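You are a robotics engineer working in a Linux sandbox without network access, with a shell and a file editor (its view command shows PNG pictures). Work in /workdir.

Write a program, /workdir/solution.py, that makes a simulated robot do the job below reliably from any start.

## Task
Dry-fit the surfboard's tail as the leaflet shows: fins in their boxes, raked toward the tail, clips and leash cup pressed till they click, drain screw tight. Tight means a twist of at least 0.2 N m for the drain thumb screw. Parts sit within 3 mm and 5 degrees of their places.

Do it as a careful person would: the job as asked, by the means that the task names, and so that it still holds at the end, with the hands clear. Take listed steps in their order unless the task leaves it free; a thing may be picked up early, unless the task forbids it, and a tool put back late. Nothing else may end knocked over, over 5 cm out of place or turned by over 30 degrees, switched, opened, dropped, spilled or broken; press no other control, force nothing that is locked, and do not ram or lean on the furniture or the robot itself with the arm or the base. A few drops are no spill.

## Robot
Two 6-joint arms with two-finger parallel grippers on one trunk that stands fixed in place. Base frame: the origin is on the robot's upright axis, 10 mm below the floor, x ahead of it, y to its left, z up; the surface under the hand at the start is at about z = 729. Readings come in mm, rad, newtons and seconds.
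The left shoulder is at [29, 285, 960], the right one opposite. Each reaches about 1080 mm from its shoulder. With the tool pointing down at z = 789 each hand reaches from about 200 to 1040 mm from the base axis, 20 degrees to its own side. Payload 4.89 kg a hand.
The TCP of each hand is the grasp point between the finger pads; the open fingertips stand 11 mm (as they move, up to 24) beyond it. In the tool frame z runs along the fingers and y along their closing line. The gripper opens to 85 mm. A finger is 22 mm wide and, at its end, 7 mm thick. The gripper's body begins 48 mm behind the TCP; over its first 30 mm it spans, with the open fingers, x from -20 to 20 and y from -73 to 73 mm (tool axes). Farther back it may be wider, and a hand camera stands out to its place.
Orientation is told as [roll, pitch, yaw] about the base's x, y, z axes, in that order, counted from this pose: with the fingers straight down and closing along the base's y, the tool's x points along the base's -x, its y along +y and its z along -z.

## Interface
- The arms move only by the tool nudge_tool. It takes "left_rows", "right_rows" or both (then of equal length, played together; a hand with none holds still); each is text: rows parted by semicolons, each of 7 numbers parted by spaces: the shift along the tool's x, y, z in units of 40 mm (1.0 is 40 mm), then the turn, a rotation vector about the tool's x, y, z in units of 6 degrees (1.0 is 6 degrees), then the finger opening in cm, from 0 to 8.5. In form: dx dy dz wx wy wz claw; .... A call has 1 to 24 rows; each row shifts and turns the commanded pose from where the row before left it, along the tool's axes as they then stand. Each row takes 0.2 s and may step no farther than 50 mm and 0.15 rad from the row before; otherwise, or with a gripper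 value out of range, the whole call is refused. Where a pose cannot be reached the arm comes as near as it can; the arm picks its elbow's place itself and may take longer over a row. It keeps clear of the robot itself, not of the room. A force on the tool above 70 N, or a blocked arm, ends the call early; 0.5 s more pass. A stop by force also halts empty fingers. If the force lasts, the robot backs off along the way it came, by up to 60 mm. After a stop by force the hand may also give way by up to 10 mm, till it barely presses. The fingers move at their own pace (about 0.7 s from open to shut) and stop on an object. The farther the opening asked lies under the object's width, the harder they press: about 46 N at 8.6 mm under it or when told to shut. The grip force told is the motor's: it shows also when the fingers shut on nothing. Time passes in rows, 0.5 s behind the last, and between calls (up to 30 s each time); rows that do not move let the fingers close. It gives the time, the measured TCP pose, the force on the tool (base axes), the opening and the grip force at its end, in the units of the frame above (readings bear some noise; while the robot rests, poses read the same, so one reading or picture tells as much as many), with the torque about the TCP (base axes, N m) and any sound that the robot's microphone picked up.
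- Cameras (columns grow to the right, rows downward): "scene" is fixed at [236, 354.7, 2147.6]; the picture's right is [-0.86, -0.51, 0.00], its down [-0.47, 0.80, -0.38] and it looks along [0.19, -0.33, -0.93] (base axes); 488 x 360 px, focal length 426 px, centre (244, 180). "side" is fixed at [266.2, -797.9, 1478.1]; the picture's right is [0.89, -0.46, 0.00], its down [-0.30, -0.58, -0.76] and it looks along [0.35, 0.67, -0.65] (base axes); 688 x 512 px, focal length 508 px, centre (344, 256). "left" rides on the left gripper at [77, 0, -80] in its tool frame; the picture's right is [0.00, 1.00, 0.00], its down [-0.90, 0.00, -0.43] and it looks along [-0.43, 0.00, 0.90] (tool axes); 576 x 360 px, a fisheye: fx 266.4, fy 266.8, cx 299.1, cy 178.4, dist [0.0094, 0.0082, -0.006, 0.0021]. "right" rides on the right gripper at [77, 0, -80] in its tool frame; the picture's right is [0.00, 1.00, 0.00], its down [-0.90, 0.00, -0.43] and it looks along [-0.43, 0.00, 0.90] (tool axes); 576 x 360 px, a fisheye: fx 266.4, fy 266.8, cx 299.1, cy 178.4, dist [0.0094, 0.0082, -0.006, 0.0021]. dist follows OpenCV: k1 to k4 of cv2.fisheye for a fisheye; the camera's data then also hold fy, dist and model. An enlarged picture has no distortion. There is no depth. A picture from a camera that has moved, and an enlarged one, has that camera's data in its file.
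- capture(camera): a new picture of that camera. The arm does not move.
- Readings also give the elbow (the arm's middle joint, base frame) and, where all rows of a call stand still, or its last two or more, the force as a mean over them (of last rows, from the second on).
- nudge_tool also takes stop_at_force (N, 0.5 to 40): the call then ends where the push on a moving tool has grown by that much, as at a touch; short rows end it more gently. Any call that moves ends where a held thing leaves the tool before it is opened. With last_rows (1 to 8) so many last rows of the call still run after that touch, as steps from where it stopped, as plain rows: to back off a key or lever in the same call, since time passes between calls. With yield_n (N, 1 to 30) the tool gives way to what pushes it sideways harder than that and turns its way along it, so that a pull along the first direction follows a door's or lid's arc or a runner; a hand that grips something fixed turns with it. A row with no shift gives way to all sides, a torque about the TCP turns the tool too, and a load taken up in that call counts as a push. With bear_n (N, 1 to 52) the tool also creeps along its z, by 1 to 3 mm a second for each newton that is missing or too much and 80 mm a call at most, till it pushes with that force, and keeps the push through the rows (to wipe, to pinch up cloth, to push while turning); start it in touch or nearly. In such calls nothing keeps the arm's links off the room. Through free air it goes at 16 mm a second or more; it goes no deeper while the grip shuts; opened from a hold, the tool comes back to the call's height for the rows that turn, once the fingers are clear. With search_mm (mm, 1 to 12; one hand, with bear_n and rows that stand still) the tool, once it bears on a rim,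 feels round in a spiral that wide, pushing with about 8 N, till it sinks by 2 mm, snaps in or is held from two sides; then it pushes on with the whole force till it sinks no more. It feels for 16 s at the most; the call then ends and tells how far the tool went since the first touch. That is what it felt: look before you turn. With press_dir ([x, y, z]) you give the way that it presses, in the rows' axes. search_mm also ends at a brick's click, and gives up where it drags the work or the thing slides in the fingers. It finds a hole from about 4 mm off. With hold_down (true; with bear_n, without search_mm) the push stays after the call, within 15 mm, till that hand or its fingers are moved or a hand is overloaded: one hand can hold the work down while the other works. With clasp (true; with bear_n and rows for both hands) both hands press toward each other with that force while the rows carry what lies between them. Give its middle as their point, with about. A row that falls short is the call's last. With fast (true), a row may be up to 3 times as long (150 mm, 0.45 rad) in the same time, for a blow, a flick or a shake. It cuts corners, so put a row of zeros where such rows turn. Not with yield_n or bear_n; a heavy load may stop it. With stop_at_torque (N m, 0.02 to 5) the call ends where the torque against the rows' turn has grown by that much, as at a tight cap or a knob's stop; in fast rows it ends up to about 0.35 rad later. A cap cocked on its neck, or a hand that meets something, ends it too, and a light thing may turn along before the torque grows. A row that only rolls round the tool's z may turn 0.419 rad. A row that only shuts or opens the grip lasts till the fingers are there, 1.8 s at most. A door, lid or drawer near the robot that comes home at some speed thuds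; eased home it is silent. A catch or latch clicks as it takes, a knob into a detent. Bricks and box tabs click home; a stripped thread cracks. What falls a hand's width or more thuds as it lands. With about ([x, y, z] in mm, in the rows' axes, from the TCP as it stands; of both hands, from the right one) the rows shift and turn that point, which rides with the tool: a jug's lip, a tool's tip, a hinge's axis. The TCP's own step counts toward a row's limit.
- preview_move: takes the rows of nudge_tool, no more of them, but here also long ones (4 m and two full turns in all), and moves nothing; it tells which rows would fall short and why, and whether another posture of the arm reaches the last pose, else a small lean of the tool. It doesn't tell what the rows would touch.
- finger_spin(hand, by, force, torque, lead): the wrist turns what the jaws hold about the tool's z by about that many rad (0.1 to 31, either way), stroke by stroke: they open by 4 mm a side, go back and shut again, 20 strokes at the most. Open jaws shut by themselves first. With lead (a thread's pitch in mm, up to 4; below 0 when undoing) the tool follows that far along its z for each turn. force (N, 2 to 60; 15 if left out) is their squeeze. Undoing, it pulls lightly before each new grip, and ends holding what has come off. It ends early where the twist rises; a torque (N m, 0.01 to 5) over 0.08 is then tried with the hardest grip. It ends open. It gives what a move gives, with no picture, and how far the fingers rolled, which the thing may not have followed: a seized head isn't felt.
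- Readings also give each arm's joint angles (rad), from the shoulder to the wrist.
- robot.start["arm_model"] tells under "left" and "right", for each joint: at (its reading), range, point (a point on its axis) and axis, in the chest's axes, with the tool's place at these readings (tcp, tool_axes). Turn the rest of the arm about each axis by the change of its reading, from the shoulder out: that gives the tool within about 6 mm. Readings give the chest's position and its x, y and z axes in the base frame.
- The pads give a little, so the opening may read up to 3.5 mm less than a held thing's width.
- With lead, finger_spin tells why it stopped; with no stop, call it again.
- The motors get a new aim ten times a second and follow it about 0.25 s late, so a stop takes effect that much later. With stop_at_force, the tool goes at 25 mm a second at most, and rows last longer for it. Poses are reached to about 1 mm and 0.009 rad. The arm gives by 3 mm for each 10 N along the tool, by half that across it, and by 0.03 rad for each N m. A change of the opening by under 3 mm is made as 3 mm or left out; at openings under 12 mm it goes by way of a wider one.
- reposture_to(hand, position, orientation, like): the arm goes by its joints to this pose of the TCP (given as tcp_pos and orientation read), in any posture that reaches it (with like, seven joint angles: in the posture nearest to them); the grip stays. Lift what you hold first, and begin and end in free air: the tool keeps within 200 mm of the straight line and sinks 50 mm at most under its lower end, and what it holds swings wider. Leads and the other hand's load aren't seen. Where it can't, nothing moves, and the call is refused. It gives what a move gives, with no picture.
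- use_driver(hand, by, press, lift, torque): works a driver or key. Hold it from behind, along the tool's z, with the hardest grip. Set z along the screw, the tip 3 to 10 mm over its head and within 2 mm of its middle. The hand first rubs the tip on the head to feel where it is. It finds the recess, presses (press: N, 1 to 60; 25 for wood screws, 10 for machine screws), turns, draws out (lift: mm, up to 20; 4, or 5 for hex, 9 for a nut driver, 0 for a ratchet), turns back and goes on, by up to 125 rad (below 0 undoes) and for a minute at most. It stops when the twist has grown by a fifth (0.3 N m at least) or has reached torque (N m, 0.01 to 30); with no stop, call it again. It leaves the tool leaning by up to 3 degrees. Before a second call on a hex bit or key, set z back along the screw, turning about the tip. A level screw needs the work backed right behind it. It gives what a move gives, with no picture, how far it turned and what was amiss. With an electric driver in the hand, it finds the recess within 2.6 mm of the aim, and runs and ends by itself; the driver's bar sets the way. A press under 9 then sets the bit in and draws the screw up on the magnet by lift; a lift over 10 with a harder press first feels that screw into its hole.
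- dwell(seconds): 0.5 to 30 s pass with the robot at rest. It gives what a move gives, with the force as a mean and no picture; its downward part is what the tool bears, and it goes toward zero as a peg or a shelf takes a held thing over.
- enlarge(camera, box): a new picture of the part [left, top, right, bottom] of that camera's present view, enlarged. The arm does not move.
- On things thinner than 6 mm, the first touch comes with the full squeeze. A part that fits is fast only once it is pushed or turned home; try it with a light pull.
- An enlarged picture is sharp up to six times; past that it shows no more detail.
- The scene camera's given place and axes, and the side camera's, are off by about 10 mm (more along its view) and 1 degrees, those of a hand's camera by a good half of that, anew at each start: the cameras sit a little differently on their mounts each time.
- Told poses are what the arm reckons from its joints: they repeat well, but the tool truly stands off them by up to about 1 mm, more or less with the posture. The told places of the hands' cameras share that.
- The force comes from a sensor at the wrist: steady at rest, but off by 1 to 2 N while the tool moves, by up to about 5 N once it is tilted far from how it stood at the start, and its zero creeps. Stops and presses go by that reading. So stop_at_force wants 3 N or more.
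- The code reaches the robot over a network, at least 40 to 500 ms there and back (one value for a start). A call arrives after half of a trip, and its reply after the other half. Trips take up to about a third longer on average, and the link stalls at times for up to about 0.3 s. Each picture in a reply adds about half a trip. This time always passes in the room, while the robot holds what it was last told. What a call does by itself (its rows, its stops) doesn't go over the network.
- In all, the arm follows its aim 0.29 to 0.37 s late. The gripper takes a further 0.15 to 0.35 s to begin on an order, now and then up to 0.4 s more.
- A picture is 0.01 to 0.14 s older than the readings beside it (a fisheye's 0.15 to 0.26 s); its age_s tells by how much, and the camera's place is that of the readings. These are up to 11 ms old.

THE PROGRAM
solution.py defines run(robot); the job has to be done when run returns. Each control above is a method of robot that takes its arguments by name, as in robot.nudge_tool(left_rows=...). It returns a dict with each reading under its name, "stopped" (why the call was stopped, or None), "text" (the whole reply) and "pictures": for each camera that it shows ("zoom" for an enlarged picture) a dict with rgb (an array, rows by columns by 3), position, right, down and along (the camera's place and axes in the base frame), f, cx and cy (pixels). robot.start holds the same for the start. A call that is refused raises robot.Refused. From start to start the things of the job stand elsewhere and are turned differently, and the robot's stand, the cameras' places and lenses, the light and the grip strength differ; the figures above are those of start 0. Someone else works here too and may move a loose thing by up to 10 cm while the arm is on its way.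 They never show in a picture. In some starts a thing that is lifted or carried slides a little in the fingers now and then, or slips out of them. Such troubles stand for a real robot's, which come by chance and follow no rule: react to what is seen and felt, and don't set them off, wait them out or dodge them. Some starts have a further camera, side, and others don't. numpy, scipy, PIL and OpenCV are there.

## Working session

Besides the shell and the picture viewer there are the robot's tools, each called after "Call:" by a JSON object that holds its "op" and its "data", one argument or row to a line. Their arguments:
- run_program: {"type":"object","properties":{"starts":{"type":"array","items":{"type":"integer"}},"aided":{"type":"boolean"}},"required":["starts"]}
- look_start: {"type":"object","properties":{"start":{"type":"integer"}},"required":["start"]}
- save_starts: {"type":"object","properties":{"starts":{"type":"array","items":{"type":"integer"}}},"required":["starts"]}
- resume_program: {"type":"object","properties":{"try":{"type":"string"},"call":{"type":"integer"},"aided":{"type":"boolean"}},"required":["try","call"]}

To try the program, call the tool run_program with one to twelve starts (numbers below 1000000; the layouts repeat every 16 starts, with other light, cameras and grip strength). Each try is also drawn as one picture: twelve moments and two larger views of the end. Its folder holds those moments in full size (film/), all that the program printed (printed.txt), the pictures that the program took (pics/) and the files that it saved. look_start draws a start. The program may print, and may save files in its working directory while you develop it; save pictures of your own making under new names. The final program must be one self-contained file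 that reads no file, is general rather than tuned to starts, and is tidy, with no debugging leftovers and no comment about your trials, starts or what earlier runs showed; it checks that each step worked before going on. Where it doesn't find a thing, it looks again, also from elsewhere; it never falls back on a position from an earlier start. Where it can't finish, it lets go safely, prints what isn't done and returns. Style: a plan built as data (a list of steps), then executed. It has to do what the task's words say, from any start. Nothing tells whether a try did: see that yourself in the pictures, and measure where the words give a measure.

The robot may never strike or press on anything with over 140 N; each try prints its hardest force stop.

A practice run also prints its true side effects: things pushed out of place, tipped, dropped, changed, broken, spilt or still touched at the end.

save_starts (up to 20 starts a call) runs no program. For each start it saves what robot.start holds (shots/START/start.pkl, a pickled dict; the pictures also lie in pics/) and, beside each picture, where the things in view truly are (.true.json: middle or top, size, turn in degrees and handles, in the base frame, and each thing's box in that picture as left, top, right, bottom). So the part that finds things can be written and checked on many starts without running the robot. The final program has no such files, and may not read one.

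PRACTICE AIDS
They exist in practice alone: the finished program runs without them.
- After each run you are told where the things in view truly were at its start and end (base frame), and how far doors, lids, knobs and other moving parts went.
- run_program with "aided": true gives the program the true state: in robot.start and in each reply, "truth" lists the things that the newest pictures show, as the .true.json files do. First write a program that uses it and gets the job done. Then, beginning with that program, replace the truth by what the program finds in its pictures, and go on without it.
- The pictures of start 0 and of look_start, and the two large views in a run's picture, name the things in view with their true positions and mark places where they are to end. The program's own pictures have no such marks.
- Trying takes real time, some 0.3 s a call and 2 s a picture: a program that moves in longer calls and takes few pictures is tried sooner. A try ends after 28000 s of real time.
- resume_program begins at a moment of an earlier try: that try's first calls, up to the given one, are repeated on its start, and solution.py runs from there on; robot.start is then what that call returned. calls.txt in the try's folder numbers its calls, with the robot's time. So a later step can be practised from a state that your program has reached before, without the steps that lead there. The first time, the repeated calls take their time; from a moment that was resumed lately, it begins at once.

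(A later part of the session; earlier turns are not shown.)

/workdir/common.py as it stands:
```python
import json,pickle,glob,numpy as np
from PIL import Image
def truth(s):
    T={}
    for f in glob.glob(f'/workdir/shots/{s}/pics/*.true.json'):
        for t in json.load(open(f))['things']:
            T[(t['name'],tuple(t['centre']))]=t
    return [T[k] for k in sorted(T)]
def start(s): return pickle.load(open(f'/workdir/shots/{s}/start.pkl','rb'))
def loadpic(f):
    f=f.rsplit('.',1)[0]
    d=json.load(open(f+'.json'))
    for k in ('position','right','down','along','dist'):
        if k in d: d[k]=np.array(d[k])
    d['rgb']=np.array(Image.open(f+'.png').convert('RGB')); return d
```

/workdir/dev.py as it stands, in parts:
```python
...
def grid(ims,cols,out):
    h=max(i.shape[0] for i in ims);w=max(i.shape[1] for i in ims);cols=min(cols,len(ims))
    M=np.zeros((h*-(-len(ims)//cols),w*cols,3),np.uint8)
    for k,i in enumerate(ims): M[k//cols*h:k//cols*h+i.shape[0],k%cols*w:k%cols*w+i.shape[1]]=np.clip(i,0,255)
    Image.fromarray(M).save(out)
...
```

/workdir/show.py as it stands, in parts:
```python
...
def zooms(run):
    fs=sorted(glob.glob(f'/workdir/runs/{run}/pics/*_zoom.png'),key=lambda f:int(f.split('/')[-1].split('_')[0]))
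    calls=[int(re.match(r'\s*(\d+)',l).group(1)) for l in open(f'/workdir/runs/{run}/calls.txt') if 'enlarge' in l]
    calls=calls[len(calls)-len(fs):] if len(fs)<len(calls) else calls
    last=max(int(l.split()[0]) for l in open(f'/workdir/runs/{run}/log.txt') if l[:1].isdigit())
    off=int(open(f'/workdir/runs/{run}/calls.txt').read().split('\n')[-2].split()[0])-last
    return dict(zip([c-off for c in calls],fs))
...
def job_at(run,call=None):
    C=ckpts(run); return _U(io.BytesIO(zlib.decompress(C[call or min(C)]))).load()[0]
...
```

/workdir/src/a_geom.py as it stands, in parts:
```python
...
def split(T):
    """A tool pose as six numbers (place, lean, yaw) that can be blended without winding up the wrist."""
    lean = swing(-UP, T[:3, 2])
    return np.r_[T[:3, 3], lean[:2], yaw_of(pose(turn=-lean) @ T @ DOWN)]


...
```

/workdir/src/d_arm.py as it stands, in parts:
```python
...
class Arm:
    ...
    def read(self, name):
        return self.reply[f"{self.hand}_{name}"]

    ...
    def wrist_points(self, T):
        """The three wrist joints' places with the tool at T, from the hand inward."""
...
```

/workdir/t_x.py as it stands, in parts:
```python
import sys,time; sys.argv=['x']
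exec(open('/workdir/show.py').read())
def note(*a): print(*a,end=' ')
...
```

```bash
cd /workdir && cat harness.py exp.py drop.py mk.sh ev.sh lg.sh show.py ed.py
```

```text
# ======== development harness (not part of the final program)
import pickle, time, traceback, base64, zlib
np.set_printoptions(precision=2, suppress=True, linewidth=200)
LOG = open('log.txt', 'w'); REC = []; CALL = [0]
def note(*a):
    print(CALL[0], *a, file=LOG, flush=True)
def six(T): return '[%s | %s]' % (' '.join('%.2f' % v for v in T[:3, 3]), ' '.join('%.0f' % v for v in 1000 * turn_of(T)))
KNOWN = ('t', 'stopped', 'text', 'pictures', 'chest position', 'chest axes', 'truth')
class Spy:
    def __init__(self, robot): self._r = robot; self.start = robot.start; self.Refused = robot.Refused
    def __getattr__(self, name):
        def call(**k):
            r = getattr(self._r, name)(**k); CALL[0] += 1
            if name in ('enlarge', 'capture'):
                for p in r['pictures'].values(): p['call'] = CALL[0]
                return r
            h = k.get('hand') or ('left' if 'left_rows' in k or name == 'dwell' else 'right')
            extra = {a: b for a, b in r.items() if a not in KNOWN and not a.startswith(('left_', 'right_', 'stopped')) and 'joints allow' not in a and a != 'stops so far'}
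            opts = ' '.join('%s=%s' % (a[:4], b) for a, b in k.items() if not a.endswith(('rows', 'dir', 'hand')))
            if h + '_tcp_pos' in r:
                note('   .', name[:5], h[0], 't=%.0f' % r['t'], opts or '', np.array(r[h + '_tcp_pos']), 'F', np.array(r[h + '_contact_force']), 'w', r[h + '_width'], (r['stopped'] or '').split('): ')[-1].split(';')[0].replace('the force on the tool changed by as much as was asked', 'TOUCH'), extra or '')
            else: note('   .', name, r['text'][:300])
            return r
        return call
_init = Shot.__init__
def _shot(self, picture, *a, **k):
    _init(self, picture, *a, **k); self.call = picture.get('call', 0)
Shot.__init__ = _shot
_refine = refine
def refine(views, guess, spread, reaches=(3.0, 1.5, 0.8)):
    T, q = _refine(views, guess, spread, reaches)
    who = [f.name for f in traceback.extract_stack()[-9:-1] if f.name != 'measure']
    multi = any(w in who for w in ('spot', 'sight_board', 'slid', 'triangulate', 'take_stock', 'best_fit', 'look_in_hand'))
    for shot, edges in views:
        if 'slid' in who or 'triangulate' in who:
            if q <= max([r['q'] for r in REC if r['call'] == shot.call and r['who'] == who and r['reaches'] == reaches], default=-1): continue
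        REC.append(dict(call=shot.call, eye=shot.eye, vis=shot.shows(apply(guess, edges[:, :3])), edges=edges.astype(np.float32), guess=guess, spread=spread, reaches=reaches, T=T, q=q, who=who, blocks=shot.blocks))
    if not multi: note('  fit', who[-1], '%.2f' % q, six(inv(guess) @ T))
    return T, q
_measure = Kind.measure
def measure(self, shots, T, *a, **k):
    n = len(REC); out = _measure(self, shots, T, *a, **k)
    for r in REC[n:]: r.update(kind=self.name, part0=T, part=out[0])
    return out
Kind.measure = measure
def _trace(name):
    f = getattr(Job, name)
    def g(self, *a, **k):
        note('>', name, *[x.hand if isinstance(x, Arm) else '%s %s' % (x.kind.name, six(x.pose)) if isinstance(x, Part) else six(x) if isinstance(x, np.ndarray) and x.shape == (4, 4) else '' if isinstance(x, list) else x for x in a])
        return f(self, *a, **k)
    g.__name__ = name; setattr(Job, name, g)
for _n in ('pick', 'draw_fin', 'hand_over', 'set_down', 'seek', 'survey', 'insert', 'drag'): _trace(_n)
def dump():
    pickle.dump(REC, open('rec.pkl', 'wb'))

import sys, types, copy
def _module(): sys.modules[Shot.__module__] = types.SimpleNamespace(**globals())
Shot.__getstate__ = lambda self: {k: v for k, v in self.__dict__.items() if k != 'image'}
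Spy.__reduce__ = lambda self: (list, ())
CK = {}
def checkpoint(J, label=''):
    _module(); CK[CALL[0]] = zlib.compress(pickle.dumps((J, label))); note('CHECKPOINT', label)
    pickle.dump(CK, open('ck.pkl', 'wb'))
def restore(robot):
    _module(); J, label = pickle.loads(zlib.decompress(base64.b85decode(RESUME)))
    J.robot = robot
    for a in J.arms: a.robot = robot
    return J, label
RESUME = None
SNAPS = []
def snap(robot, point, radius=150, cam=None):
    """a picture from a fixed camera, for the developer"""
    robot = getattr(robot, '_r', robot); CALL[0] += 1
    if not SNAPS:
        try: p = robot.capture(camera=cam or 'side')['pictures']
        except Exception: p = robot.capture(camera='scene')['pictures']
        SNAPS.append(next(iter(p.items()))); CALL[0] += 1
    cam, p = SNAPS[0]; sh = Shot(p, np.eye(4)); c = sh.pixels(np.array(point, float)); r = int(max(20, radius * sh.focal[0] / np.linalg.norm(sh.eye[:3, 3] - point)))
    l, t = (int(v) for v in np.clip(c - r, 0, sh.size - 2 * r))
    im = cv2.resize(robot.enlarge(camera=cam, box=[l, t, l + 2 * r, t + 2 * r])['pictures']['zoom']['rgb'], (380, 380), interpolation=cv2.INTER_AREA)
    cv2.putText(im, str(CALL[0]), (3, 14), 0, .5, (255, 0, 255)); SNAPS.append(im)
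    ims = SNAPS[1:] + [0 * im] * (-len(SNAPS[1:]) % 4 if len(SNAPS) > 5 else 0)
    cv2.imwrite('snaps.png', np.vstack([np.hstack(ims[i:i + 4]) for i in range(0, len(ims), 4)])[..., ::-1])
def snap_after(*names, radius=150):
    def wrap_(name):
        f = getattr(Job, name)
        def g(self, *a, **k):
            arm = next((x for x in a if isinstance(x, Arm)), self.fitter)
            try: return f(self, *a, **k)
            finally: snap(self.robot, arm.pads[:3, 3], radius)
        g.__name__ = name; setattr(Job, name, g)
    for n in names: wrap_(n)

STOP = 99
def run(robot):
    try:
        if RESUME: J, first = restore(Spy(robot))
        else: J, first = Job(Spy(robot)), 0
        for i, step in list(enumerate(PLAN))[first:STOP]:
            for k in range(6):
                if i > 1: checkpoint(J, i)
                note('STEP', i, step)
                try: getattr(J, step[0])(*step[1:]); break
                except (Setback, robot.Refused) as e:
                    print(CALL[0], i, str(e)[:60]); note('SETBACK', e); J.recover()
            else:
                print('FAILED', step); break
            if i == 1: note('STOCK', J.bench.scale, J.bench.missing(), ['%s %.2f %.0f %.0f' % (p.kind.name, p.score, *p.pose[:2, 3]) for p in J.bench.parts])
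        else: print('DONE')
        J.stand_clear()
    except Exception: traceback.print_exc(-3)
    dump()

# staged drops: the fingers are opened somewhere along a carry
LEFT = [np.inf]; RNG = [None]
_play = Arm.play
def play(self, poses, **options):
    if self.part and not options and len(poses) > 2:
        d = np.cumsum([gap(A, B)[0] for A, B in zip([self.aim] + poses, poses)])
        if d[-1] > LEFT[0]:
            k = int(np.argmax(d > LEFT[0])); LEFT[0] = np.inf
            if k > 20: _play(self, poses[:k - 10]); poses = poses[k - 10:]; k = 10
            rows, aim, w = [], self.aim, min(85, self.width + 14)
            for i, T in enumerate(poses[:k + 3]):
                step, aim = inv(aim) @ T, T
                rows.append(" ".join(f"{v:.6f}" for v in np.r_[step[:3, 3] / 40, np.degrees(turn_of(step)) / 6, w / 10 * (i >= k)]))
            self.call("nudge_tool", **{f"{self.hand}_rows": "; ".join(rows)}); self.aim = self.pose
            note('DROP', self.part.kind.name, six(self.held))
            return "staged drop: the held thing left the tool"
        LEFT[0] -= d[-1]
    return _play(self, poses, **options)
Arm.play = play
STOP = 99; CHANCE = 1.0; SEED = 0
def run(robot):
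    rng = np.random.default_rng(SEED + int(abs(sum(robot.start['left_tcp_pos'])) * 10)); out = []
    try:
        if RESUME: J, first = restore(Spy(robot))
        else: J, first = Job(Spy(robot)), 0
        for i, step in list(enumerate(PLAN))[first:STOP]:
            if i > 1 and step[1] not in HOSTS and not J.bench.fitted(HOSTS, step[2]): continue
            if i > 1 and rng.random() < CHANCE: LEFT[0] = rng.uniform(10, 800 if step[1] in TABS or step[1] == 'clip' else 520)
            c0 = CALL[0]
            for k in range(6):
                if i > 1: checkpoint(J, i)
                note('STEP', i, step)
                try: getattr(J, step[0])(*step[1:]); out.append('%d:%d' % (k, CALL[0] - c0)); break
                except (Setback, robot.Refused) as e:
                    note('SETBACK', e); J.recover(); why = str(e)
                    if why.startswith('no ') or k == 5:
                        print('FAILED', c0, CALL[0], i, why[:50]); LEFT[0] = np.inf
                        J.stand_clear(); J.bench.parts = [p for p in J.bench.parts if p.place or not p.fallen]
                        STOCK[step[1]] = sum(p.kind.name == step[1] for p in J.bench.parts)
                        break
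        print(' '.join(out[2:])); LEFT[0] = np.inf
        J.stand_clear()
    except Exception: traceback.print_exc(-3)
    dump()
cd /workdir; cat src/*.py harness.py ${1:-exp.py} > solution.py
if [ -n "$2" ]; then python3 -c "
import pickle,base64
print('RESUME =',repr(base64.b85encode(pickle.load(open('runs/$2/ck.pkl','rb'))[$3])));print('CALL[0] = $3')" >> solution.py; fi
python3 -m py_compile solution.py
#!/bin/sh
sh /workdir/lg.sh $1 $2 $3 400 | grep -E '> (pick|drag|hand|draw|survey)|SETBACK|SEEK|GAUGE|SUNK|DROP|DOWN|LOOK 0\.[0-6]' | sed -E "s/\.[0-9]+ \|/ |/g; s/([0-9]{2})\.[0-9]{2} /\1 /g; s/', '/ /g; s/(\.[0-9])[0-9]{5,}/\1/; s/SETBACK/!/" | grep -v 'staged drop' | cut -c1-${4:-105}
#!/bin/sh
# lg.sh run from to
awk -v a=$2 -v b=$3 '$1+0>=a && $1+0<=b' /workdir/runs/$1/log.txt | grep -v -e CHECKPOINT -e genexpr | sed 's/  */ /g; s/ \. nudge//; s/t=[0-9]* //' | cut -c1-${4:-130}
exec(open('/workdir/dev.py').read())
import sys,re,os
def scale_of(run): return float([l for l in open(f'/workdir/runs/{run}/log.txt') if 'STOCK' in l][0].split()[2])
def zooms(run):
    fs=sorted(glob.glob(f'/workdir/runs/{run}/pics/*_zoom.png'),key=lambda f:int(f.split('/')[-1].split('_')[0]))
    calls=[int(re.match(r'\s*(\d+)',l).group(1)) for l in open(f'/workdir/runs/{run}/calls.txt') if 'enlarge' in l]
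    calls=calls[len(calls)-len(fs):] if len(fs)<len(calls) else calls
    last=max(int(l.split()[0]) for l in open(f'/workdir/runs/{run}/log.txt') if l[:1].isdigit())
    off=int(open(f'/workdir/runs/{run}/calls.txt').read().split('\n')[-2].split()[0])-last
    return dict(zip([c-off for c in calls],fs))
def shot_of(run,r,Z=None):
    sh=Shot(loadpic((Z or zooms(run))[r['call']]),np.eye(4)); sh.eye=r['eye']; return sh
def picture(run,c,size=400,last=1):
    R=pickle.load(open(f'/workdir/runs/{run}/rec.pkl','rb')); Z=zooms(run)
    im=loadpic(Z[c])['rgb'].copy(); txt=f'{run} {c}'
    rs=[r for r in R if r['call']==c]
    for r in sorted(rs,key=lambda r:r['q'])[-last:]:
        sh=shot_of(run,r,Z); e=r['edges'][r['vis'],:3]
        if len(e):
            draw(im,sh,apply(rs[0]['guess'],rs[0]['edges'][rs[0]['vis'],:3]),(0,255,255)); draw(im,sh,apply(r['T'],e),(255,0,255))
        txt+=' q%.2f'%r['q']
    im=cv2.resize(im,(size,size),interpolation=cv2.INTER_AREA); cv2.putText(im,txt[:40],(3,14),0,.5,(255,0,255)); return im
import zlib,io
class _U(pickle.Unpickler):
    def find_class(self,m,n):
        return globals()[n] if n in ('Job','Arm','Shot','Bench','Part','Kind','Solid') else super().find_class(m,n)
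def ckpts(run): return pickle.load(open(f'/workdir/runs/{run}/ck.pkl','rb'))
def job_at(run,call=None):
    C=ckpts(run); return _U(io.BytesIO(zlib.decompress(C[call or min(C)]))).load()[0]
if __name__=='__main__' and sys.argv[0].endswith('show.py'):
    ims=[]
    for a in sys.argv[1:]:
        if '_' in a: run=a
        else: ims.append(picture(run,int(a)))
    grid(ims,4,'/workdir/v/m.png')
import glob
def sub(old,new,count=1):
    hits=[f for f in sorted(glob.glob('/workdir/src/*.py')) if old in open(f).read()]
    assert len(hits)==1,(len(hits),old)
    s=open(hits[0]).read(); assert count==0 or s.count(old)==count,(s.count(old),old)
    open(hits[0],'w').write(s.replace(old,new))
def span(a,b,new):
    hits=[f for f in sorted(glob.glob('/workdir/src/*.py')) if a in open(f).read()]
    assert len(hits)==1,(len(hits),a)
    s=open(hits[0]).read(); assert s.count(a)==1,a
    i=s.index(a); j=s.index(b,i+1) if b else len(s)
    open(hits[0],'w').write(s[:i]+new+s[j:])
```

View /workdir/start0/pics/000_side.png

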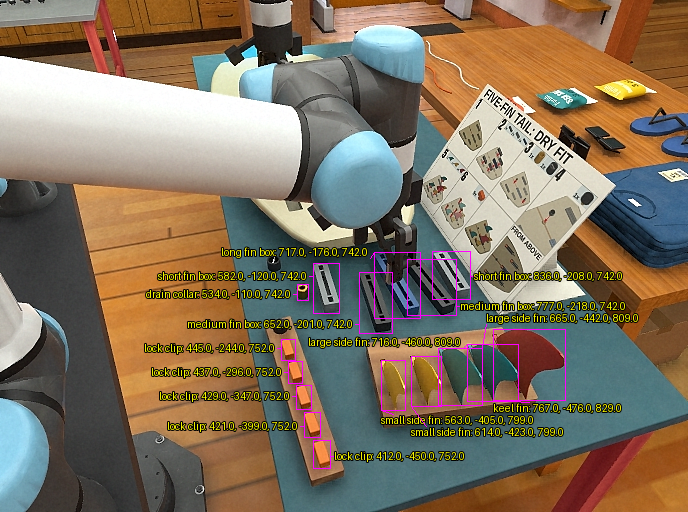

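```bash
cd /workdir && cp -r src bak/src_1400 && sh ev.sh 035_start3 300 440; echo ------; sh ev.sh 035_start3 1060 1300 | head -60
```

```text
302 > pick cup [499 150 711 | 1 -2 1233] left [-8.23 0.00 40 | 3094 -0 547] 36.9
317 SUNK 1.5 of 12.1
324 SUNK 12.5 of 12.1
334 > pick screw [483 -9.19 719 | -0 -1 3014] left [-5.82 5.82 42 | 2743 -1136 485] 35.4
341 DROP screw [532 135 817 | -2 8 3082]
349 SEEK screw 0.77 [655 192 812 | 3009 429 23] ['0.76 0.48']
349 > pick screw [470 33 719 | 2 1 548] left [-0.00 -8.23 42 | -2031 -2031 -359] 35.2
352 LOOK 0.59 [-3.59 1.18 0 | 0 -1 0]
357 ! the fingers did not close on the screw
357 > survey [466 32.5 732.86]
359 > pick screw [462 30 719 | -0 0 0] left [5.82 -5.82 42 | -1076 -2598 -190] 35.4
361 LOOK 0.64 [-0.27 0.80 0 | 0 1 -0]
366 ! the fingers did not close on the screw
366 > survey [462 30 732.92]
368 > pick screw [459 27 719 | 0 0 -0] left [5.82 -5.82 42 | -1076 -2598 -190] 35.4
370 LOOK 0.57 [-0.47 1.50 0 | -0 -1 -0]
375 ! the fingers did not close on the screw
375 > survey [458 29 733.25]
421 > pick screw [467 35 719 | 1 -0 2192] left [-8.23 0.00 42 | 3094 -0 547] 35.2
425 LOOK 0.49 [2.88 -0.54 -0 | 0 -0 0]
425 ! the screw is not where it was
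425 > survey [467 35 732.83]
427 > pick screw [467 35 719 | -0 0 2740] left [-8.23 0.00 42 | 3094 -0 547] 35.2
429 LOOK 0.52 [1.92 -0.95 -0 | 0 -0 0]
429 ! the screw is not where it was
430 > draw_fin keel [845 -181 726 | -2 5 1762]
438 > hand_over right [700 -50 761 | 1 -1 1571] [7.28 -0.00 63 | -3123 0 345]
------
1062 ! the left arm cannot reach that far
1066 GAUGE 0.75 [1.30 -0.20 0 | 2 -70 7]
1075 SUNK 11.2 of 10.3
1082 > pick clip [499 -116 721 | 4 4 1722] left [-8.23 0.00 40 | 3094 -0 547] 24.5
1090 DROP clip [696 87 795 | -68 33 3070]
1098 SEEK clip 0.85 [720 41 737 | -2845 -1257 -7] ['0.95 0.84 0.58 0.53 0.41 0.40 0.18']
1098 > pick clip [720 41 737 | -2845 -1257 -7] left [-17 -0.00 0 | -0 780 0] 24.5
1105 DOWN 1 True [678 -68 747 | -460 2314 192]
1118 SEEK clip 0.86 [679 -68 735 | -328 1549 326] ['0.86 0.18 0.13 0.12']
1118 > pick clip [679 -68 735 | -328 1549 326] left [-20 -0.00 32 | 0 2351 0] 24.5
1127 DOWN 0 True [687 -22 744 | 1756 1756 -733]
1141 SEEK clip 0.69 [666 -39 723 | 1238 -1265 -1435] ['0.75 0.74 0.43 0.42 0.41']
1141 > pick clip [666 -39 723 | 1238 -1265 -1435] right [-2.29 15 32 | 1604 1865 -669] 45.2
1148 DOWN 0 True [638 -56 745 | 1184 2096 -494]
1159 SEEK clip 0.80 [631 -41 720 | 695 -1794 -1782] ['0.81 0.81 0.67 0.32 0.17']
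1159 > pick clip [631 -41 720 | 695 -1794 -1782] right [-0.00 15 32 | 1756 -1756 733] 43.1
1165 DOWN 0 True [652 -83 745 | -1347 -2017 -562]
1175 SEEK clip 0.77 [631 -37 720 | 637 -1844 -1833] ['0.80 0.80 0.69 0.42 0.20']
1175 > pick clip [631 -37 720 | 637 -1844 -1833] right [-0.00 15 32 | 1756 1756 -733] 43.1
1182 DOWN 0 True [640 -55 745 | 1347 2017 -562]
1193 SEEK clip 0.75 [632 -50 721 | 806 -1767 -1681] ['0.84 0.82 0.70 0.43 0.20']
1193 > pick clip [632 -50 721 | 806 -1767 -1681] right [-0.00 15 32 | 1756 1756 -733] 43.1
1200 DOWN 0 True [640 -55 745 | 1347 2017 -562]
1205 ! no good hold on the clip was found
1207 > pick clip [507 -167 721 | 2 3 1727] left [-8.23 0.00 40 | 3094 -0 547] 24.5
1215 DROP clip [528 -100 795 | -84 26 2112]
1226 SEEK clip 0.85 [636 -38 720 | 578 -1893 -1878] ['0.91 0.83 0.80 0.62 0.58']
1226 > pick clip [636 -38 720 | 578 -1893 -1878] right [-0.00 15 32 | 1756 1756 -733] 43.1
1233 DOWN 0 True [640 -55 745 | 1347 2017 -562]
1245 SEEK clip 0.81 [610 -229 720 | 1196 -1236 -1231] ['0.91 0.72 0.69 0.28 0.07']
1245 > pick clip [610 -229 720 | 1196 -1236 -1231] left [-0.00 17 35 | 1756 -1756 733] 43.1
1253 DOWN 0 True [646 -86 748 | -1756 -1756 -733]
1267 SEEK clip 0.74 [655 -65 722 | 825 -1867 -1653] ['0.87 0.84 0.81 0.77 0.70 0.59 0.44 0.35 0.28 0.16']
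1267 > pick clip [655 -65 722 | 825 -1867 -1653] right [-0.00 17 35 | 1756 1756 -733] 43.1
1274 DOWN 0 True [639 -52 748 | 1347 2017 -562]
1285 SEEK clip 0.82 [648 -63 720 | 466 -1973 -1955] ['0.86 0.85 0.64 0.36 0.31']
1285 > pick clip [648 -63 720 | 466 -1973 -1955] right [-0.00 15 32 | 1756 1756 -733] 43.1
1292 DOWN 0 True [640 -55 745 | 1347 2017 -562]
```

```bash
cd /workdir && sh lg.sh 035_start3 1159 1190 150 | grep -v ' fit ' | head -50; grep -l 'DOWN 0' runs/*/log.txt; python3 show.py 035_start3 1157 1159 1173 1175
```

```text
1159 SEEK clip 0.80 [631.87 -41.14 720.89 | 695 -1794 -1782] ['0.81', '0.81', '0.67', '0.32', '0.17']
1159 > pick clip [631.87 -41.14 720.89 | 695 -1794 -1782] right [-0.00 15.30 32.86 | 1756 -1756 733] 43.14979702143896
1160 r [609.2 -17.1 795.6] F [ 1.7 -0.5 -1. ] w 42.8 
1161 LOOK 0.91 [-0.06 -0.59 -1.28 | 1 -5 0]
1162 r [610.5 -17.9 755.5] F [ 2. -0.4 -0.7] w 42.8 
1163 r stop=6 [610.3 -18. 735.5] F [ 2.1 -0.7 1.1] w 42.8 
1164 r [610.3 -17.6 735.8] F [1.8 0.3 1.4] w 35.1 
1165 r [610.1 -18.1 749.7] F [ 2.2 -0.6 -0.7] w 35.1 
1165 > set_down right 
1165 DOWN 0 True [652.50 -83.41 745.78 | -1347 -2017 -562]
1166 r [652.4 -83.4 769.9] F [2.3 0.5 2.2] w 35.1 
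1167 r stop=4 [652.4 -83.1 748.8] F [1.6 0.3 3.5] w 35.1 TOUCH 
1168 r [652.3 -83.1 748.8] F [2.2 0.4 2.1] w 43.5 
1169 r [ 661.5 -106.7 773.4] F [1.3 1. 1.8] w 43.5 
1169 > seek clip [646.45 -68.75 716.05 | -2 10 -2749]
1170 r [694.5 -68.7 981.7] F [ 1.2 -1. 0.1] w 85.1 
1172 r [704.5 -71. 808.9] F [ 1.9 -0.1 1.6] w 85.1 
1174 r [634.7 18.8 838. ] F [ 1.6 -1.4 -0.5] w 85.1 
1175 SEEK clip 0.77 [631.87 -37.82 720.61 | 637 -1844 -1833] ['0.80', '0.80', '0.69', '0.42', '0.20']
1175 > pick clip [631.87 -37.82 720.61 | 637 -1844 -1833] right [-0.00 15.30 32.86 | 1756 1756 -733] 43.14979702143896
1176 r [611.3 -11.6 795.2] F [ 2.2 -0.4 -0.5] w 43.1 
1177 r [611.5 -11.8 795.1] F [ 2.3 -0.4 -0.7] w 43.1 
1178 LOOK 0.77 [0.40 -0.32 0.25 | 1 -5 1]
1179 r [611.4 -11.5 754.8] F [ 2.4 -0.8 0. ] w 43.1 
1180 r stop=6 [611.5 -12. 735.5] F [ 2.1 -1.2 0.8] w 43.1 
1181 r [610.5 -11.6 736.2] F [ 2.6 -1.2 2.4] w 35.1 
1182 r [611.1 -12. 749.6] F [ 2.6 -0.7 -1.2] w 35.1 
1182 > set_down right 
1182 DOWN 0 True [640.79 -55.14 745.78 | 1347 2017 -562]
1183 r [634. -45.7 789.9] F [ 1.9 -0.3 -0.6] w 35.1 
1184 r [640.5 -54.4 769.9] F [ 2.1 -1.1 -1. ] w 35.1 
1185 r stop=4 [640.9 -54.6 749.7] F [ 2. -1. 0.] w 35.1 TOUCH 
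1186 r [640.8 -54.7 749.6] F [ 1.9 -1.3 -1.2] w 43.5 
1187 r [631. -32.3 774.1] F [ 2. -1.5 -1.1] w 43.5 
1187 > seek clip [646.95 -68.91 716.95 | -6 -5 392]
1188 r [696.2 -70. 981.7] F [ 1.4 -0.9 0.2] w 85.1 
1190 r [620.6 0.8 844.9] F [ 1.6 -0.9 -0.3] w 85.1 
runs/035_start12/log.txt
runs/035_start15/log.txt
runs/035_start3/log.txt
runs/035_start4/log.txt
```

View /workdir/v/m.png

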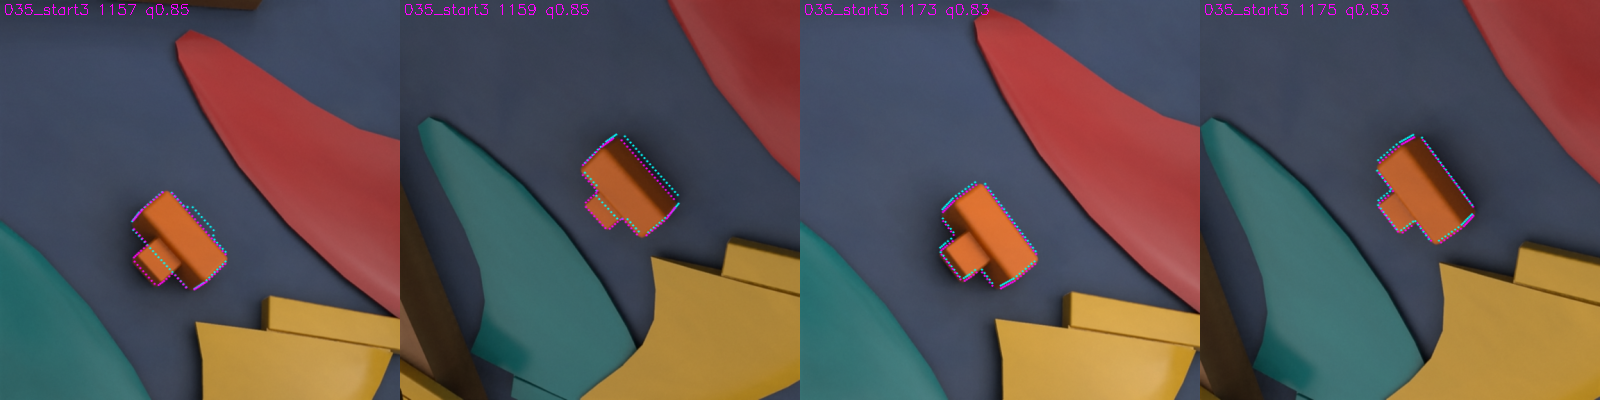

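```bash
cd /workdir && sh ev.sh 035_start4 385 640 | head -40; echo ------; sh ev.sh 035_start12 340 380; echo -----; sh ev.sh 035_start12 1250 1400 | head -30
```

```text
389 > pick cup [521 191 720 | 3 1 1108] left [-8.23 0.00 37 | 3094 -0 547] 34.1
397 DROP cup [589 213 818 | -8 13 1527]
405 SEEK cup 0.32 [522 65 803 | 215 1423 -466] ['0.51 0.48 0.43 0.42 0.39 0.35 0.33 0.33']
409 SEEK cup 0.36 [665 227 798 | 77 -287 549] ['0.47 0.43 0.30']
415 SEEK cup 0.43 [665 227 816 | -3070 -666 -2] ['0.47 0.42 0.35']
419 SEEK cup 0.40 [495 411 829 | 2276 -59 -1869] ['0.42 0.35 0.31 0.18 0.14 0.08 0.08']
425 SEEK cup 0.40 [359 236 857 | -1431 361 301] ['0.48 0.44 0.42 0.36']
429 SEEK cup 0.37 [500 76 808 | -392 226 184] ['0.44 0.35 0.30']
435 SEEK cup 0.37 [555 41 841 | -33 798 80] ['0.57 0.57 0.46 0.46 0.21']
441 SEEK cup 0.38 [539 -33 840 | 1076 1362 1015] ['0.54 0.49 0.49 0.45 0.39 0.35 0.25']
452 SEEK cup 0.40 [528 -84 821 | 2200 -285 -1942] ['0.66 0.64 0.23 0.23']
456 SEEK cup 0.37 [527 -122 821 | -1939 -652 1729] ['0.61 0.59']
465 SEEK cup 0.37 [756 319 821 | 2914 475 184] ['0.66 0.65 0.29']
469 SEEK cup 0.37 [943 313 769 | -149 686 160] ['0.34']
475 SEEK cup 0.40 [932 171 775 | -2506 489 273] ['0.46 0.42']
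479 SEEK cup 0.59 [867 182 842 | 58 1123 232] ['0.46 0.39']
485 SEEK cup 0.23 [548 398 832 | 2113 -1857 -11] ['0.47 0.43']
489 SEEK cup 0.40 [478 444 821 | 2628 96 -1550] ['0.33 0.25 0.17']
495 SEEK cup 0.41 [368 418 850 | -1118 -1596 2405] ['0.45 0.40 0.22 0.21']
499 SEEK cup 0.34 [370 371 758 | -1587 1714 1194] ['0.38 0.34']
507 SEEK cup 0.44 [580 -156 848 | 1441 -952 -1124] ['0.49 0.49 0.48 0.48 0.44 0.44 0.41 0.36 0.35 0.35 0.
511 SEEK cup 0.35 [573 -16 851 | 2097 1305 -1127] ['0.46 0.46 0.37']
519 SEEK cup 0.45 [789 561 827 | 2003 52 -2215] ['0.45 0.45 0.28 0.21 0.18']
523 SEEK cup 0.41 [750 407 784 | -361 -192 1533] ['0.44 0.42 0.31']
530 SEEK cup 0.44 [511 -166 813 | -212 1606 -228] ['0.68 0.68']
535 SEEK cup 0.38 [511 -131 827 | -776 1478 -783] ['0.66 0.65 0.63 0.63 0.51 0.49 0.43 0.43']
541 SEEK cup 0.32 [1042 -68 801 | -404 163 879] ['0.36']
548 SEEK cup 0.41 [1013 -3.38 740 | 60 -15 1957] ['0.35 0.00 0.00']
558 SEEK cup 0.39 [576 -210 821 | 2128 -240 -2093] ['0.57 0.57 0.36 0.36 0.29 0.29 0.26 0.23 0.23 0.21 0.
562 SEEK cup 0.58 [546 -174 738 | -1947 -9 2363] ['0.37 0.30']
568 SEEK cup 0.37 [527 -235 833 | -33 -144 708] ['0.74 0.73 0.41 0.41 0.31 0.26 0.26']
573 SEEK cup 0.36 [505 -212 821 | -16 1646 -55] ['0.69 0.69']
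580 SEEK cup 0.50 [1034 -398 727 | -1750 960 890] ['0.44 0.25 0.24 0.22 0.20 0.18 0.16 0.16']
584 SEEK cup 0.33 [827 -229 843 | 2589 -479 904] ['0.42 0.40']
584 ! no cup was found
585 > pick screw [520 24 727 | 1 0 2705] left [-8.23 0.00 39 | 3094 -0 547] 32.8
593 DROP screw [655 469 824 | -5 2 2514]
601 SEEK screw 0.75 [695 377 783 | -35 -23 300] ['0.99 0.78']
601 > pick screw [695 377 783 | -35 -23 300] left [5.82 -5.82 39 | -1076 -2598 -190] 33.0
617 SUNK 10.7 of 11.3
------
342 SUNK 12.2 of 12.2
352 > pick collar [422 283 709 | -1 1 344] left [0.00 0.00 37 | 1202 2902 0] 29.8
359 DROP collar [507 440 826 | -4 1 284]
367 SEEK collar 0.97 [497 358 800 | -1832 645 1829] ['0.87 0.87 0.42 0.41']
367 > pick collar [497 358 800 | -1832 645 1829] right [-16 4.03 26 | 2795 -341 1167] 25.8
371 ! the right arm was held up: right hand out of reach, approached as far as the arm can
371 > pick collar [497 358 800 | -1832 645 1829] right [-16 4.03 26 | 2795 -341 1167] 25.8
372 ! the right arm was held up: right hand out of reach, approached as far as the arm can
372 > pick collar [497 358 800 | -1832 645 1829] right [-16 4.03 26 | 2795 -341 1167] 25.8
373 ! the right arm was held up: right hand out of reach, approached as far as the arm can
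373 > pick collar [497 358 800 | -1832 645 1829] right [-16 4.03 26 | 2795 -341 1167] 25.8
374 ! the right arm was held up: right hand out of reach, approached as far as the arm can
374 > pick collar [497 358 800 | -1832 645 1829] right [-16 4.03 26 | 2795 -341 1167] 25.8
375 ! the right arm was held up: right hand out of reach, approached as far as the arm can
377 > pick cup [511 193 710 | -0 0 1572] left [0.00 0.00 37 | 3142 -0 0] 35.5
-----
1258 > pick clip [687 -309 719 | -2 0 -89] left [-8.23 0.00 39 | 0 2792 -0] 23.9
1261 LOOK 0.30 [-6.34 8.62 -0 | -1 -1 317]
1261 ! the clip is not where it was
1261 > survey [ 687.3 -309 731.71]
1304 > pick clip [626 -22 719 | -6 -4 1163] left [-8.23 0.00 39 | 3094 -0 547] 23.9
1307 LOOK 0.45 [-3.90 -2.14 0 | 1 0 -42]
1307 ! the clip is not where it was
1307 > survey [626 -22 731.52]
1356 > pick clip [686 -310 719 | 0 0 -110] left [-8.23 0.00 39 | 0 2792 -0] 23.9
1359 LOOK 0.28 [-6.22 9.12 -0 | -0 -0 337]
1359 ! the clip is not where it was
1359 > survey [ 686 -310 731.66]
1399 > pick clip [688 -310 719 | -0 0 -89] left [-8.23 0.00 39 | 0 2792 -0] 23.9
```

```bash
cd /workdir && ls runs/035_start4 | head -20; python3 - <<'E'
exec(open('/workdir/show.py').read())
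run='035_start4'; Z=zooms(run); cs=[c for c in Z if 397<c<600]
print(cs[:40])
ims=[]
for c in cs:
    p=loadpic(Z[c])
    if p['position'][2]>1040:
        im=cv2.resize(p['rgb'],(330,330),interpolation=cv2.INTER_AREA); cv2.putText(im,str(c),(3,14),0,.5,(255,0,255)); ims.append(im)
grid(ims[:15],5,'/workdir/v/m.png')
E
```

```text
calls.txt
ck.pkl
film
film.png
log.txt
pics
printed.txt
rec.pkl
solution.py
[401, 403, 405, 407, 409, 411, 413, 415, 417, 419, 421, 423, 425, 427, 429, 431, 433, 435, 439, 441, 446, 450, 452, 454, 456, 461, 463, 465, 467, 469, 471, 473, 475, 477, 479, 481, 483, 485, 487, 489]
```

View /workdir/v/m.png

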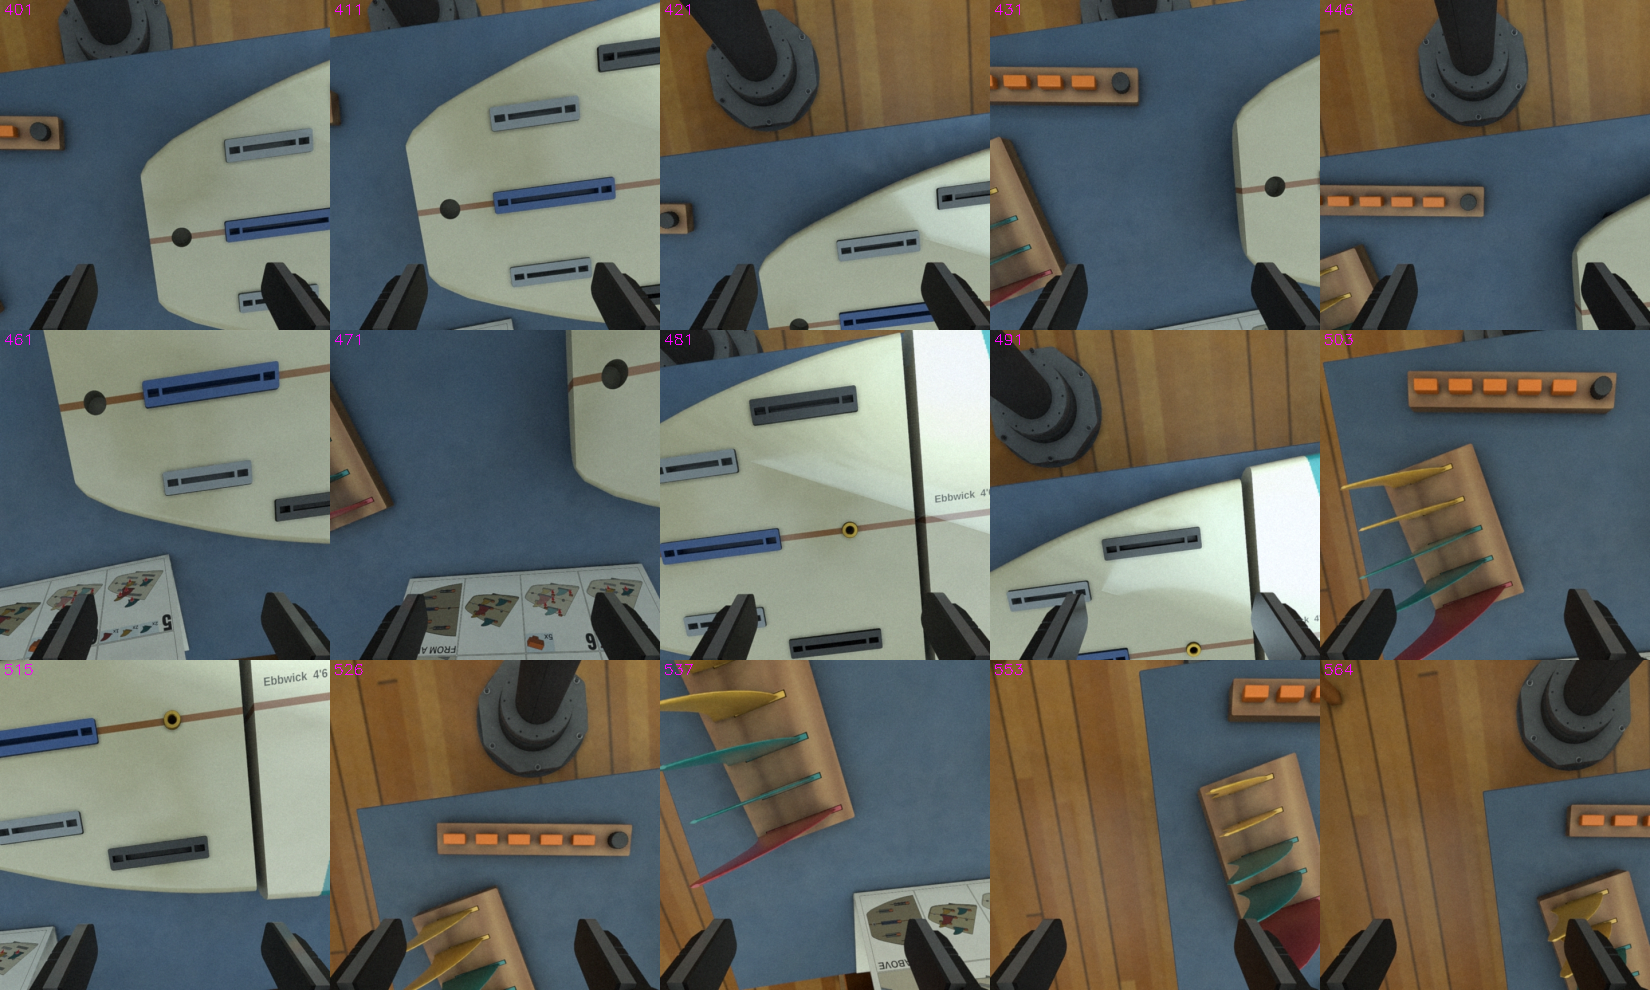

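```bash
cd /workdir && sh lg.sh 035_start12 367 373 330 | grep -v ' fit '| head -12; sh lg.sh 035_start3 1052 1066 150 | grep -v ' fit '; sh lg.sh 035_start12 680 700 150 | grep -v ' fit ' | tail -12
```

```text
367 SEEK collar 0.97 [497.57 358.09 800.68 | -1832 645 1829] ['0.87', '0.87', '0.42', '0.41']
367 > pick collar [497.57 358.09 800.68 | -1832 645 1829] right [-16.28 4.03 26.28 | 2795 -341 1167] 25.809263060592485
368 l [ 399.3 678.6 1120.9] F [0.2 1. 0.4] w 85.2 
369 l [ 400.2 679.8 1119.6] F [0.2 1.2 0.3] w 85.2 
370 r [458.2 117.6 935.8] F [ 2.8 -0.2 -1. ] w 26.4 
371 r [472.2 310.5 891. ] F [ 3.2 0.2 -0.8] w 26.4 {'right hand out of reach, approached as far as the arm can': 'row 6 (row 6: the arm would meet the other arm; short by 25.0 mm and 0.017 rad)'}
371 SETBACK the right arm was held up: right hand out of reach, approached as far as the arm can
371 STEP 7 ('fit', 'collar', 'drain', 'press')
371 > pick collar [497.57 358.09 800.68 | -1832 645 1829] right [-16.28 4.03 26.28 | 2795 -341 1167] 25.809263060592485
372 r [472.3 310.3 891.2] F [ 3.2 0. -0.4] w 26.4 {'right hand out of reach, approached as far as the arm can': 'row 3 (row 3: the arm would meet the other arm; short by 31.0 mm and 0.035 rad)'}
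372 SETBACK the right arm was held up: right hand out of reach, approached as far as the arm can
372 STEP 7 ('fit', 'collar', 'drain', 'press')
1052 r [668.1 -18.4 838.1] F [ 1.4 -1.3 -0.8] w 85.1 
1053 SEEK clip 0.87 [643.12 -72.22 717.03 | -3 -5 400] ['0.83', '0.38', '0.36', '0.26', '0.23', '0.00']
1053 > pick clip [643.12 -72.22 717.03 | -3 -5 400] left [8.23 -0.00 40.41 | -0 -2792 -0] 24.5410809512654
1054 r [ 398.5 -678.2 1122.1] F [ 1.7 0. -0.6] w 85.1 
1055 r [ 400.5 -680.4 1119.7] F [1.5 0.1 0. ] w 85.1 
1056 l [640.7 -35.8 828.1] F [0.3 0. 0.5] w 23.9 
1057 l [650.2 -68.9 817.3] F [0.6 0. 0.3] w 23.9 
1058 LOOK 0.94 [-0.39 0.03 -0.35 | -1 -1 -2]
1059 l [649.9 -69.1 777.3] F [0.8 0.1 0.8] w 23.9 
1060 l stop=6 [650.3 -68.9 756.7] F [ 0.7 -0.2 1. ] w 23.9 
1061 l [650.3 -68.8 756.7] F [ 0.5 -0.1 1.1] w 16.7 
1062 l [650.4 -69. 772.2] F [0.8 0.4 0.3] w 16.7 
1062 > insert front left
1062 ROUTES 0/147/44 0/127/44 0/123/44 0/123/44
1062 SETBACK the left arm cannot reach that far
1063 l [650.3 -68.9 772. ] F [0.8 0.2 0. ] w 16.3 
1063 STEP 15 ('fit', 'clip', 'front left', 'click')
1064 l [ 699.7 -150.6 821.4] F [ 0.3 -0.7 0. ] w 16.3 
1065 r [ 605.4 -231.2 933.1] F [1.8 1.1 0.4] w 85.1 
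1066 GAUGE 0.75 [1.30 -0.20 0.17 | 2 -70 7]
1066 > insert front left
694 SETBACK no large fin was found
695 l [ 400.6 680.2 1119.6] F [ 0.6 0.2 -0.3] w 84.8 
695 STEP 12 ('fit', 'large fin', 'front left', 'inspect')
695 SETBACK no large fin was found
695 STEP 13 ('fit', 'small fin', 'rear right', 'inspect')
695 > draw_fin small fin [766.48 -129.04 724.50 | -84 -84 1617]
696 r [ 842. -127.7 979.3] F [-0.6 0.5 -2.2] w 85.2 
697 LOOK 0.84 [-0.19 0.31 0.13 | 1 -2 -0]
698 RACK 1.00 [-0.14 -0.12 -0.1 -0.08]
698 RACK 0.99 [-0.14 -0.12 -0.1 -0.08]
699 r [ 753.2 -203.9 878.7] F [ 1. 0.3 -1.3] w 24.4 
700 r stop=6 [ 760.4 -202.3 808.8] F [ 0.7 -0.1 -2.8] w 24.4 
```

```bash
cd /workdir && cat dev.py | head -30; python3 - <<'E'
exec(open('/workdir/show.py').read())
J=job_at('035_start12',371); a=J.helper; print(a.wrist_points(a.pose))
ims=[]
for run in ['035_start15','035_start3','035_start4','035_start12']:
    Z=zooms(run)
    for l in open(f'runs/{run}/log.txt'):
        if 'DROP' in l and ('fin' in l or 'keel' in l):
            c0=int(l.split()[0]); c=min(k for k in Z if k>c0); print(run,c,l.strip()[:60])
            im=cv2.resize(loadpic(Z[c])['rgb'],(330,330),interpolation=cv2.INTER_AREA); cv2.putText(im,run[4:]+' '+str(c),(3,14),0,.5,(255,0,255)); ims.append(im)
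grid(ims,5,'/workdir/v/m.png')
E
```

```text
import glob
exec(''.join(open(f).read() for f in sorted(glob.glob('/workdir/src/*.py'))))
from common import *
np.set_printoptions(precision=2,suppress=True,linewidth=200)
def mkshot(f,mount,camera,w=85):
    p=loadpic(f); sh=Shot(p,mount); H=sh.told@inv(camera)
    return Shot(p,mount,[(H,lo-1.5,hi+1.5) for lo,hi in hand_blocks(w)[:9]])
def grid(ims,cols,out):
    h=max(i.shape[0] for i in ims);w=max(i.shape[1] for i in ims);cols=min(cols,len(ims))
    M=np.zeros((h*-(-len(ims)//cols),w*cols,3),np.uint8)
    for k,i in enumerate(ims): M[k//cols*h:k//cols*h+i.shape[0],k%cols*w:k%cols*w+i.shape[1]]=np.clip(i,0,255)
    Image.fromarray(M).save(out)
def plane(sh,T,xs,ys,step,tick=20):
    x,y=np.meshgrid(np.arange(*xs,step),np.arange(*ys,step)); px=sh.pixels(apply(T,np.stack([x,y,0*x],-1)))
    im=(sh.sample(px)*sh.within(px)[...,None]).astype(np.uint8).copy()
    for a in range(-1000,1000,tick):
        for b in range(-1000,1000,tick):
            if xs[0]<=a<xs[1] and ys[0]<=b<ys[1]: cv2.circle(im,(int((a-xs[0])/step),int((b-ys[0])/step)),3 if a%100==0 and b%100==0 else 1,(255,0,255),-1)
    return im
def draw(im,sh,pts,col=(255,0,255),r=1):
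    for p in sh.pixels(pts):
        if abs(p).max()<5000: cv2.circle(im,tuple(int(v) for v in np.round(p*16)),16*r,col,-1,cv2.LINE_AA,4)
NAME={'short box':'short fin box','medium box':'medium fin box','long box':'long fin box','collar':'drain collar','clip':'lock clip','small fin':'small side fin','large fin':'large side fin','keel':'keel fin'}
def true_bench(st):
    d=start(st); sh=Shot(d['pictures']['left'],np.eye(4)); B=find_board(sh,np.array([700,250,800.]))
    B,q=refine([(sh,board_edges(1))],B,[10,10,10,.03,.03,.03],(8,4,2,1)); tr=truth(st)
    t=[t for t in tr if t['name']=='long fin box'][0]; sc=t['size'][0]/166
    p=sh.eye[:3,3]+(B[:3,3]-sh.eye[:3,3])*sc; p[2]=t['foot_top_z'][0]+80*sc
    b=Bench(upright(p,yaw_of(B)),sc); b.parts=[]
    for n,tn in NAME.items():
[[ 320.28  382.24 1065.14]
 [ 274.76  293.34 1062.05]
 [ 394.03  232.28 1062.05]]
035_start15 561 556 DROP keel [772.20 -231.50 877.26 | 1 6 1630]
035_start3 457 453 DROP keel [641.61 158.32 821.69 | -5 2 1634]
035_start3 526 522 DROP large fin [727.88 107.01 760.35 | -19 6 -3132]
035_start3 636 631 DROP large fin [699.95 -48.39 767.40 | -3 -3 1576]
035_start3 742 736 DROP small fin [702.35 -38.12 804.38 | -10 7 1602]
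035_start3 827 822 DROP small fin [699.80 -150.07 761.48 | 3 1 1571]
035_start4 664 660 DROP keel [624.46 142.41 814.81 | 3 -10 1623]
035_start4 751 746 DROP large fin [699.98 -49.66 802.85 | -0 -8 1572]
035_start4 875 871 DROP large fin [723.59 -158.00 774.74 | -15 -1 1865]
035_start4 973 969 DROP small fin [752.83 361.52 817.48 | -1 5 1696]
035_start4 1088 1083 DROP small fin [528.03 262.59 818.51 | -10 -4 1681]
035_start12 469 465 DROP keel [924.23 -121.35 848.10 | -7 -2 1631]
035_start12 609 605 DROP large fin [676.48 217.16 810.39 | 5 2 1683]
035_start12 715 702 DROP small fin [764.08 -128.32 743.64 | -84 -78 1613]
035_start12 841 834 DROP small fin [656.25 10.39 760.46 | 100 -37 2414]
```

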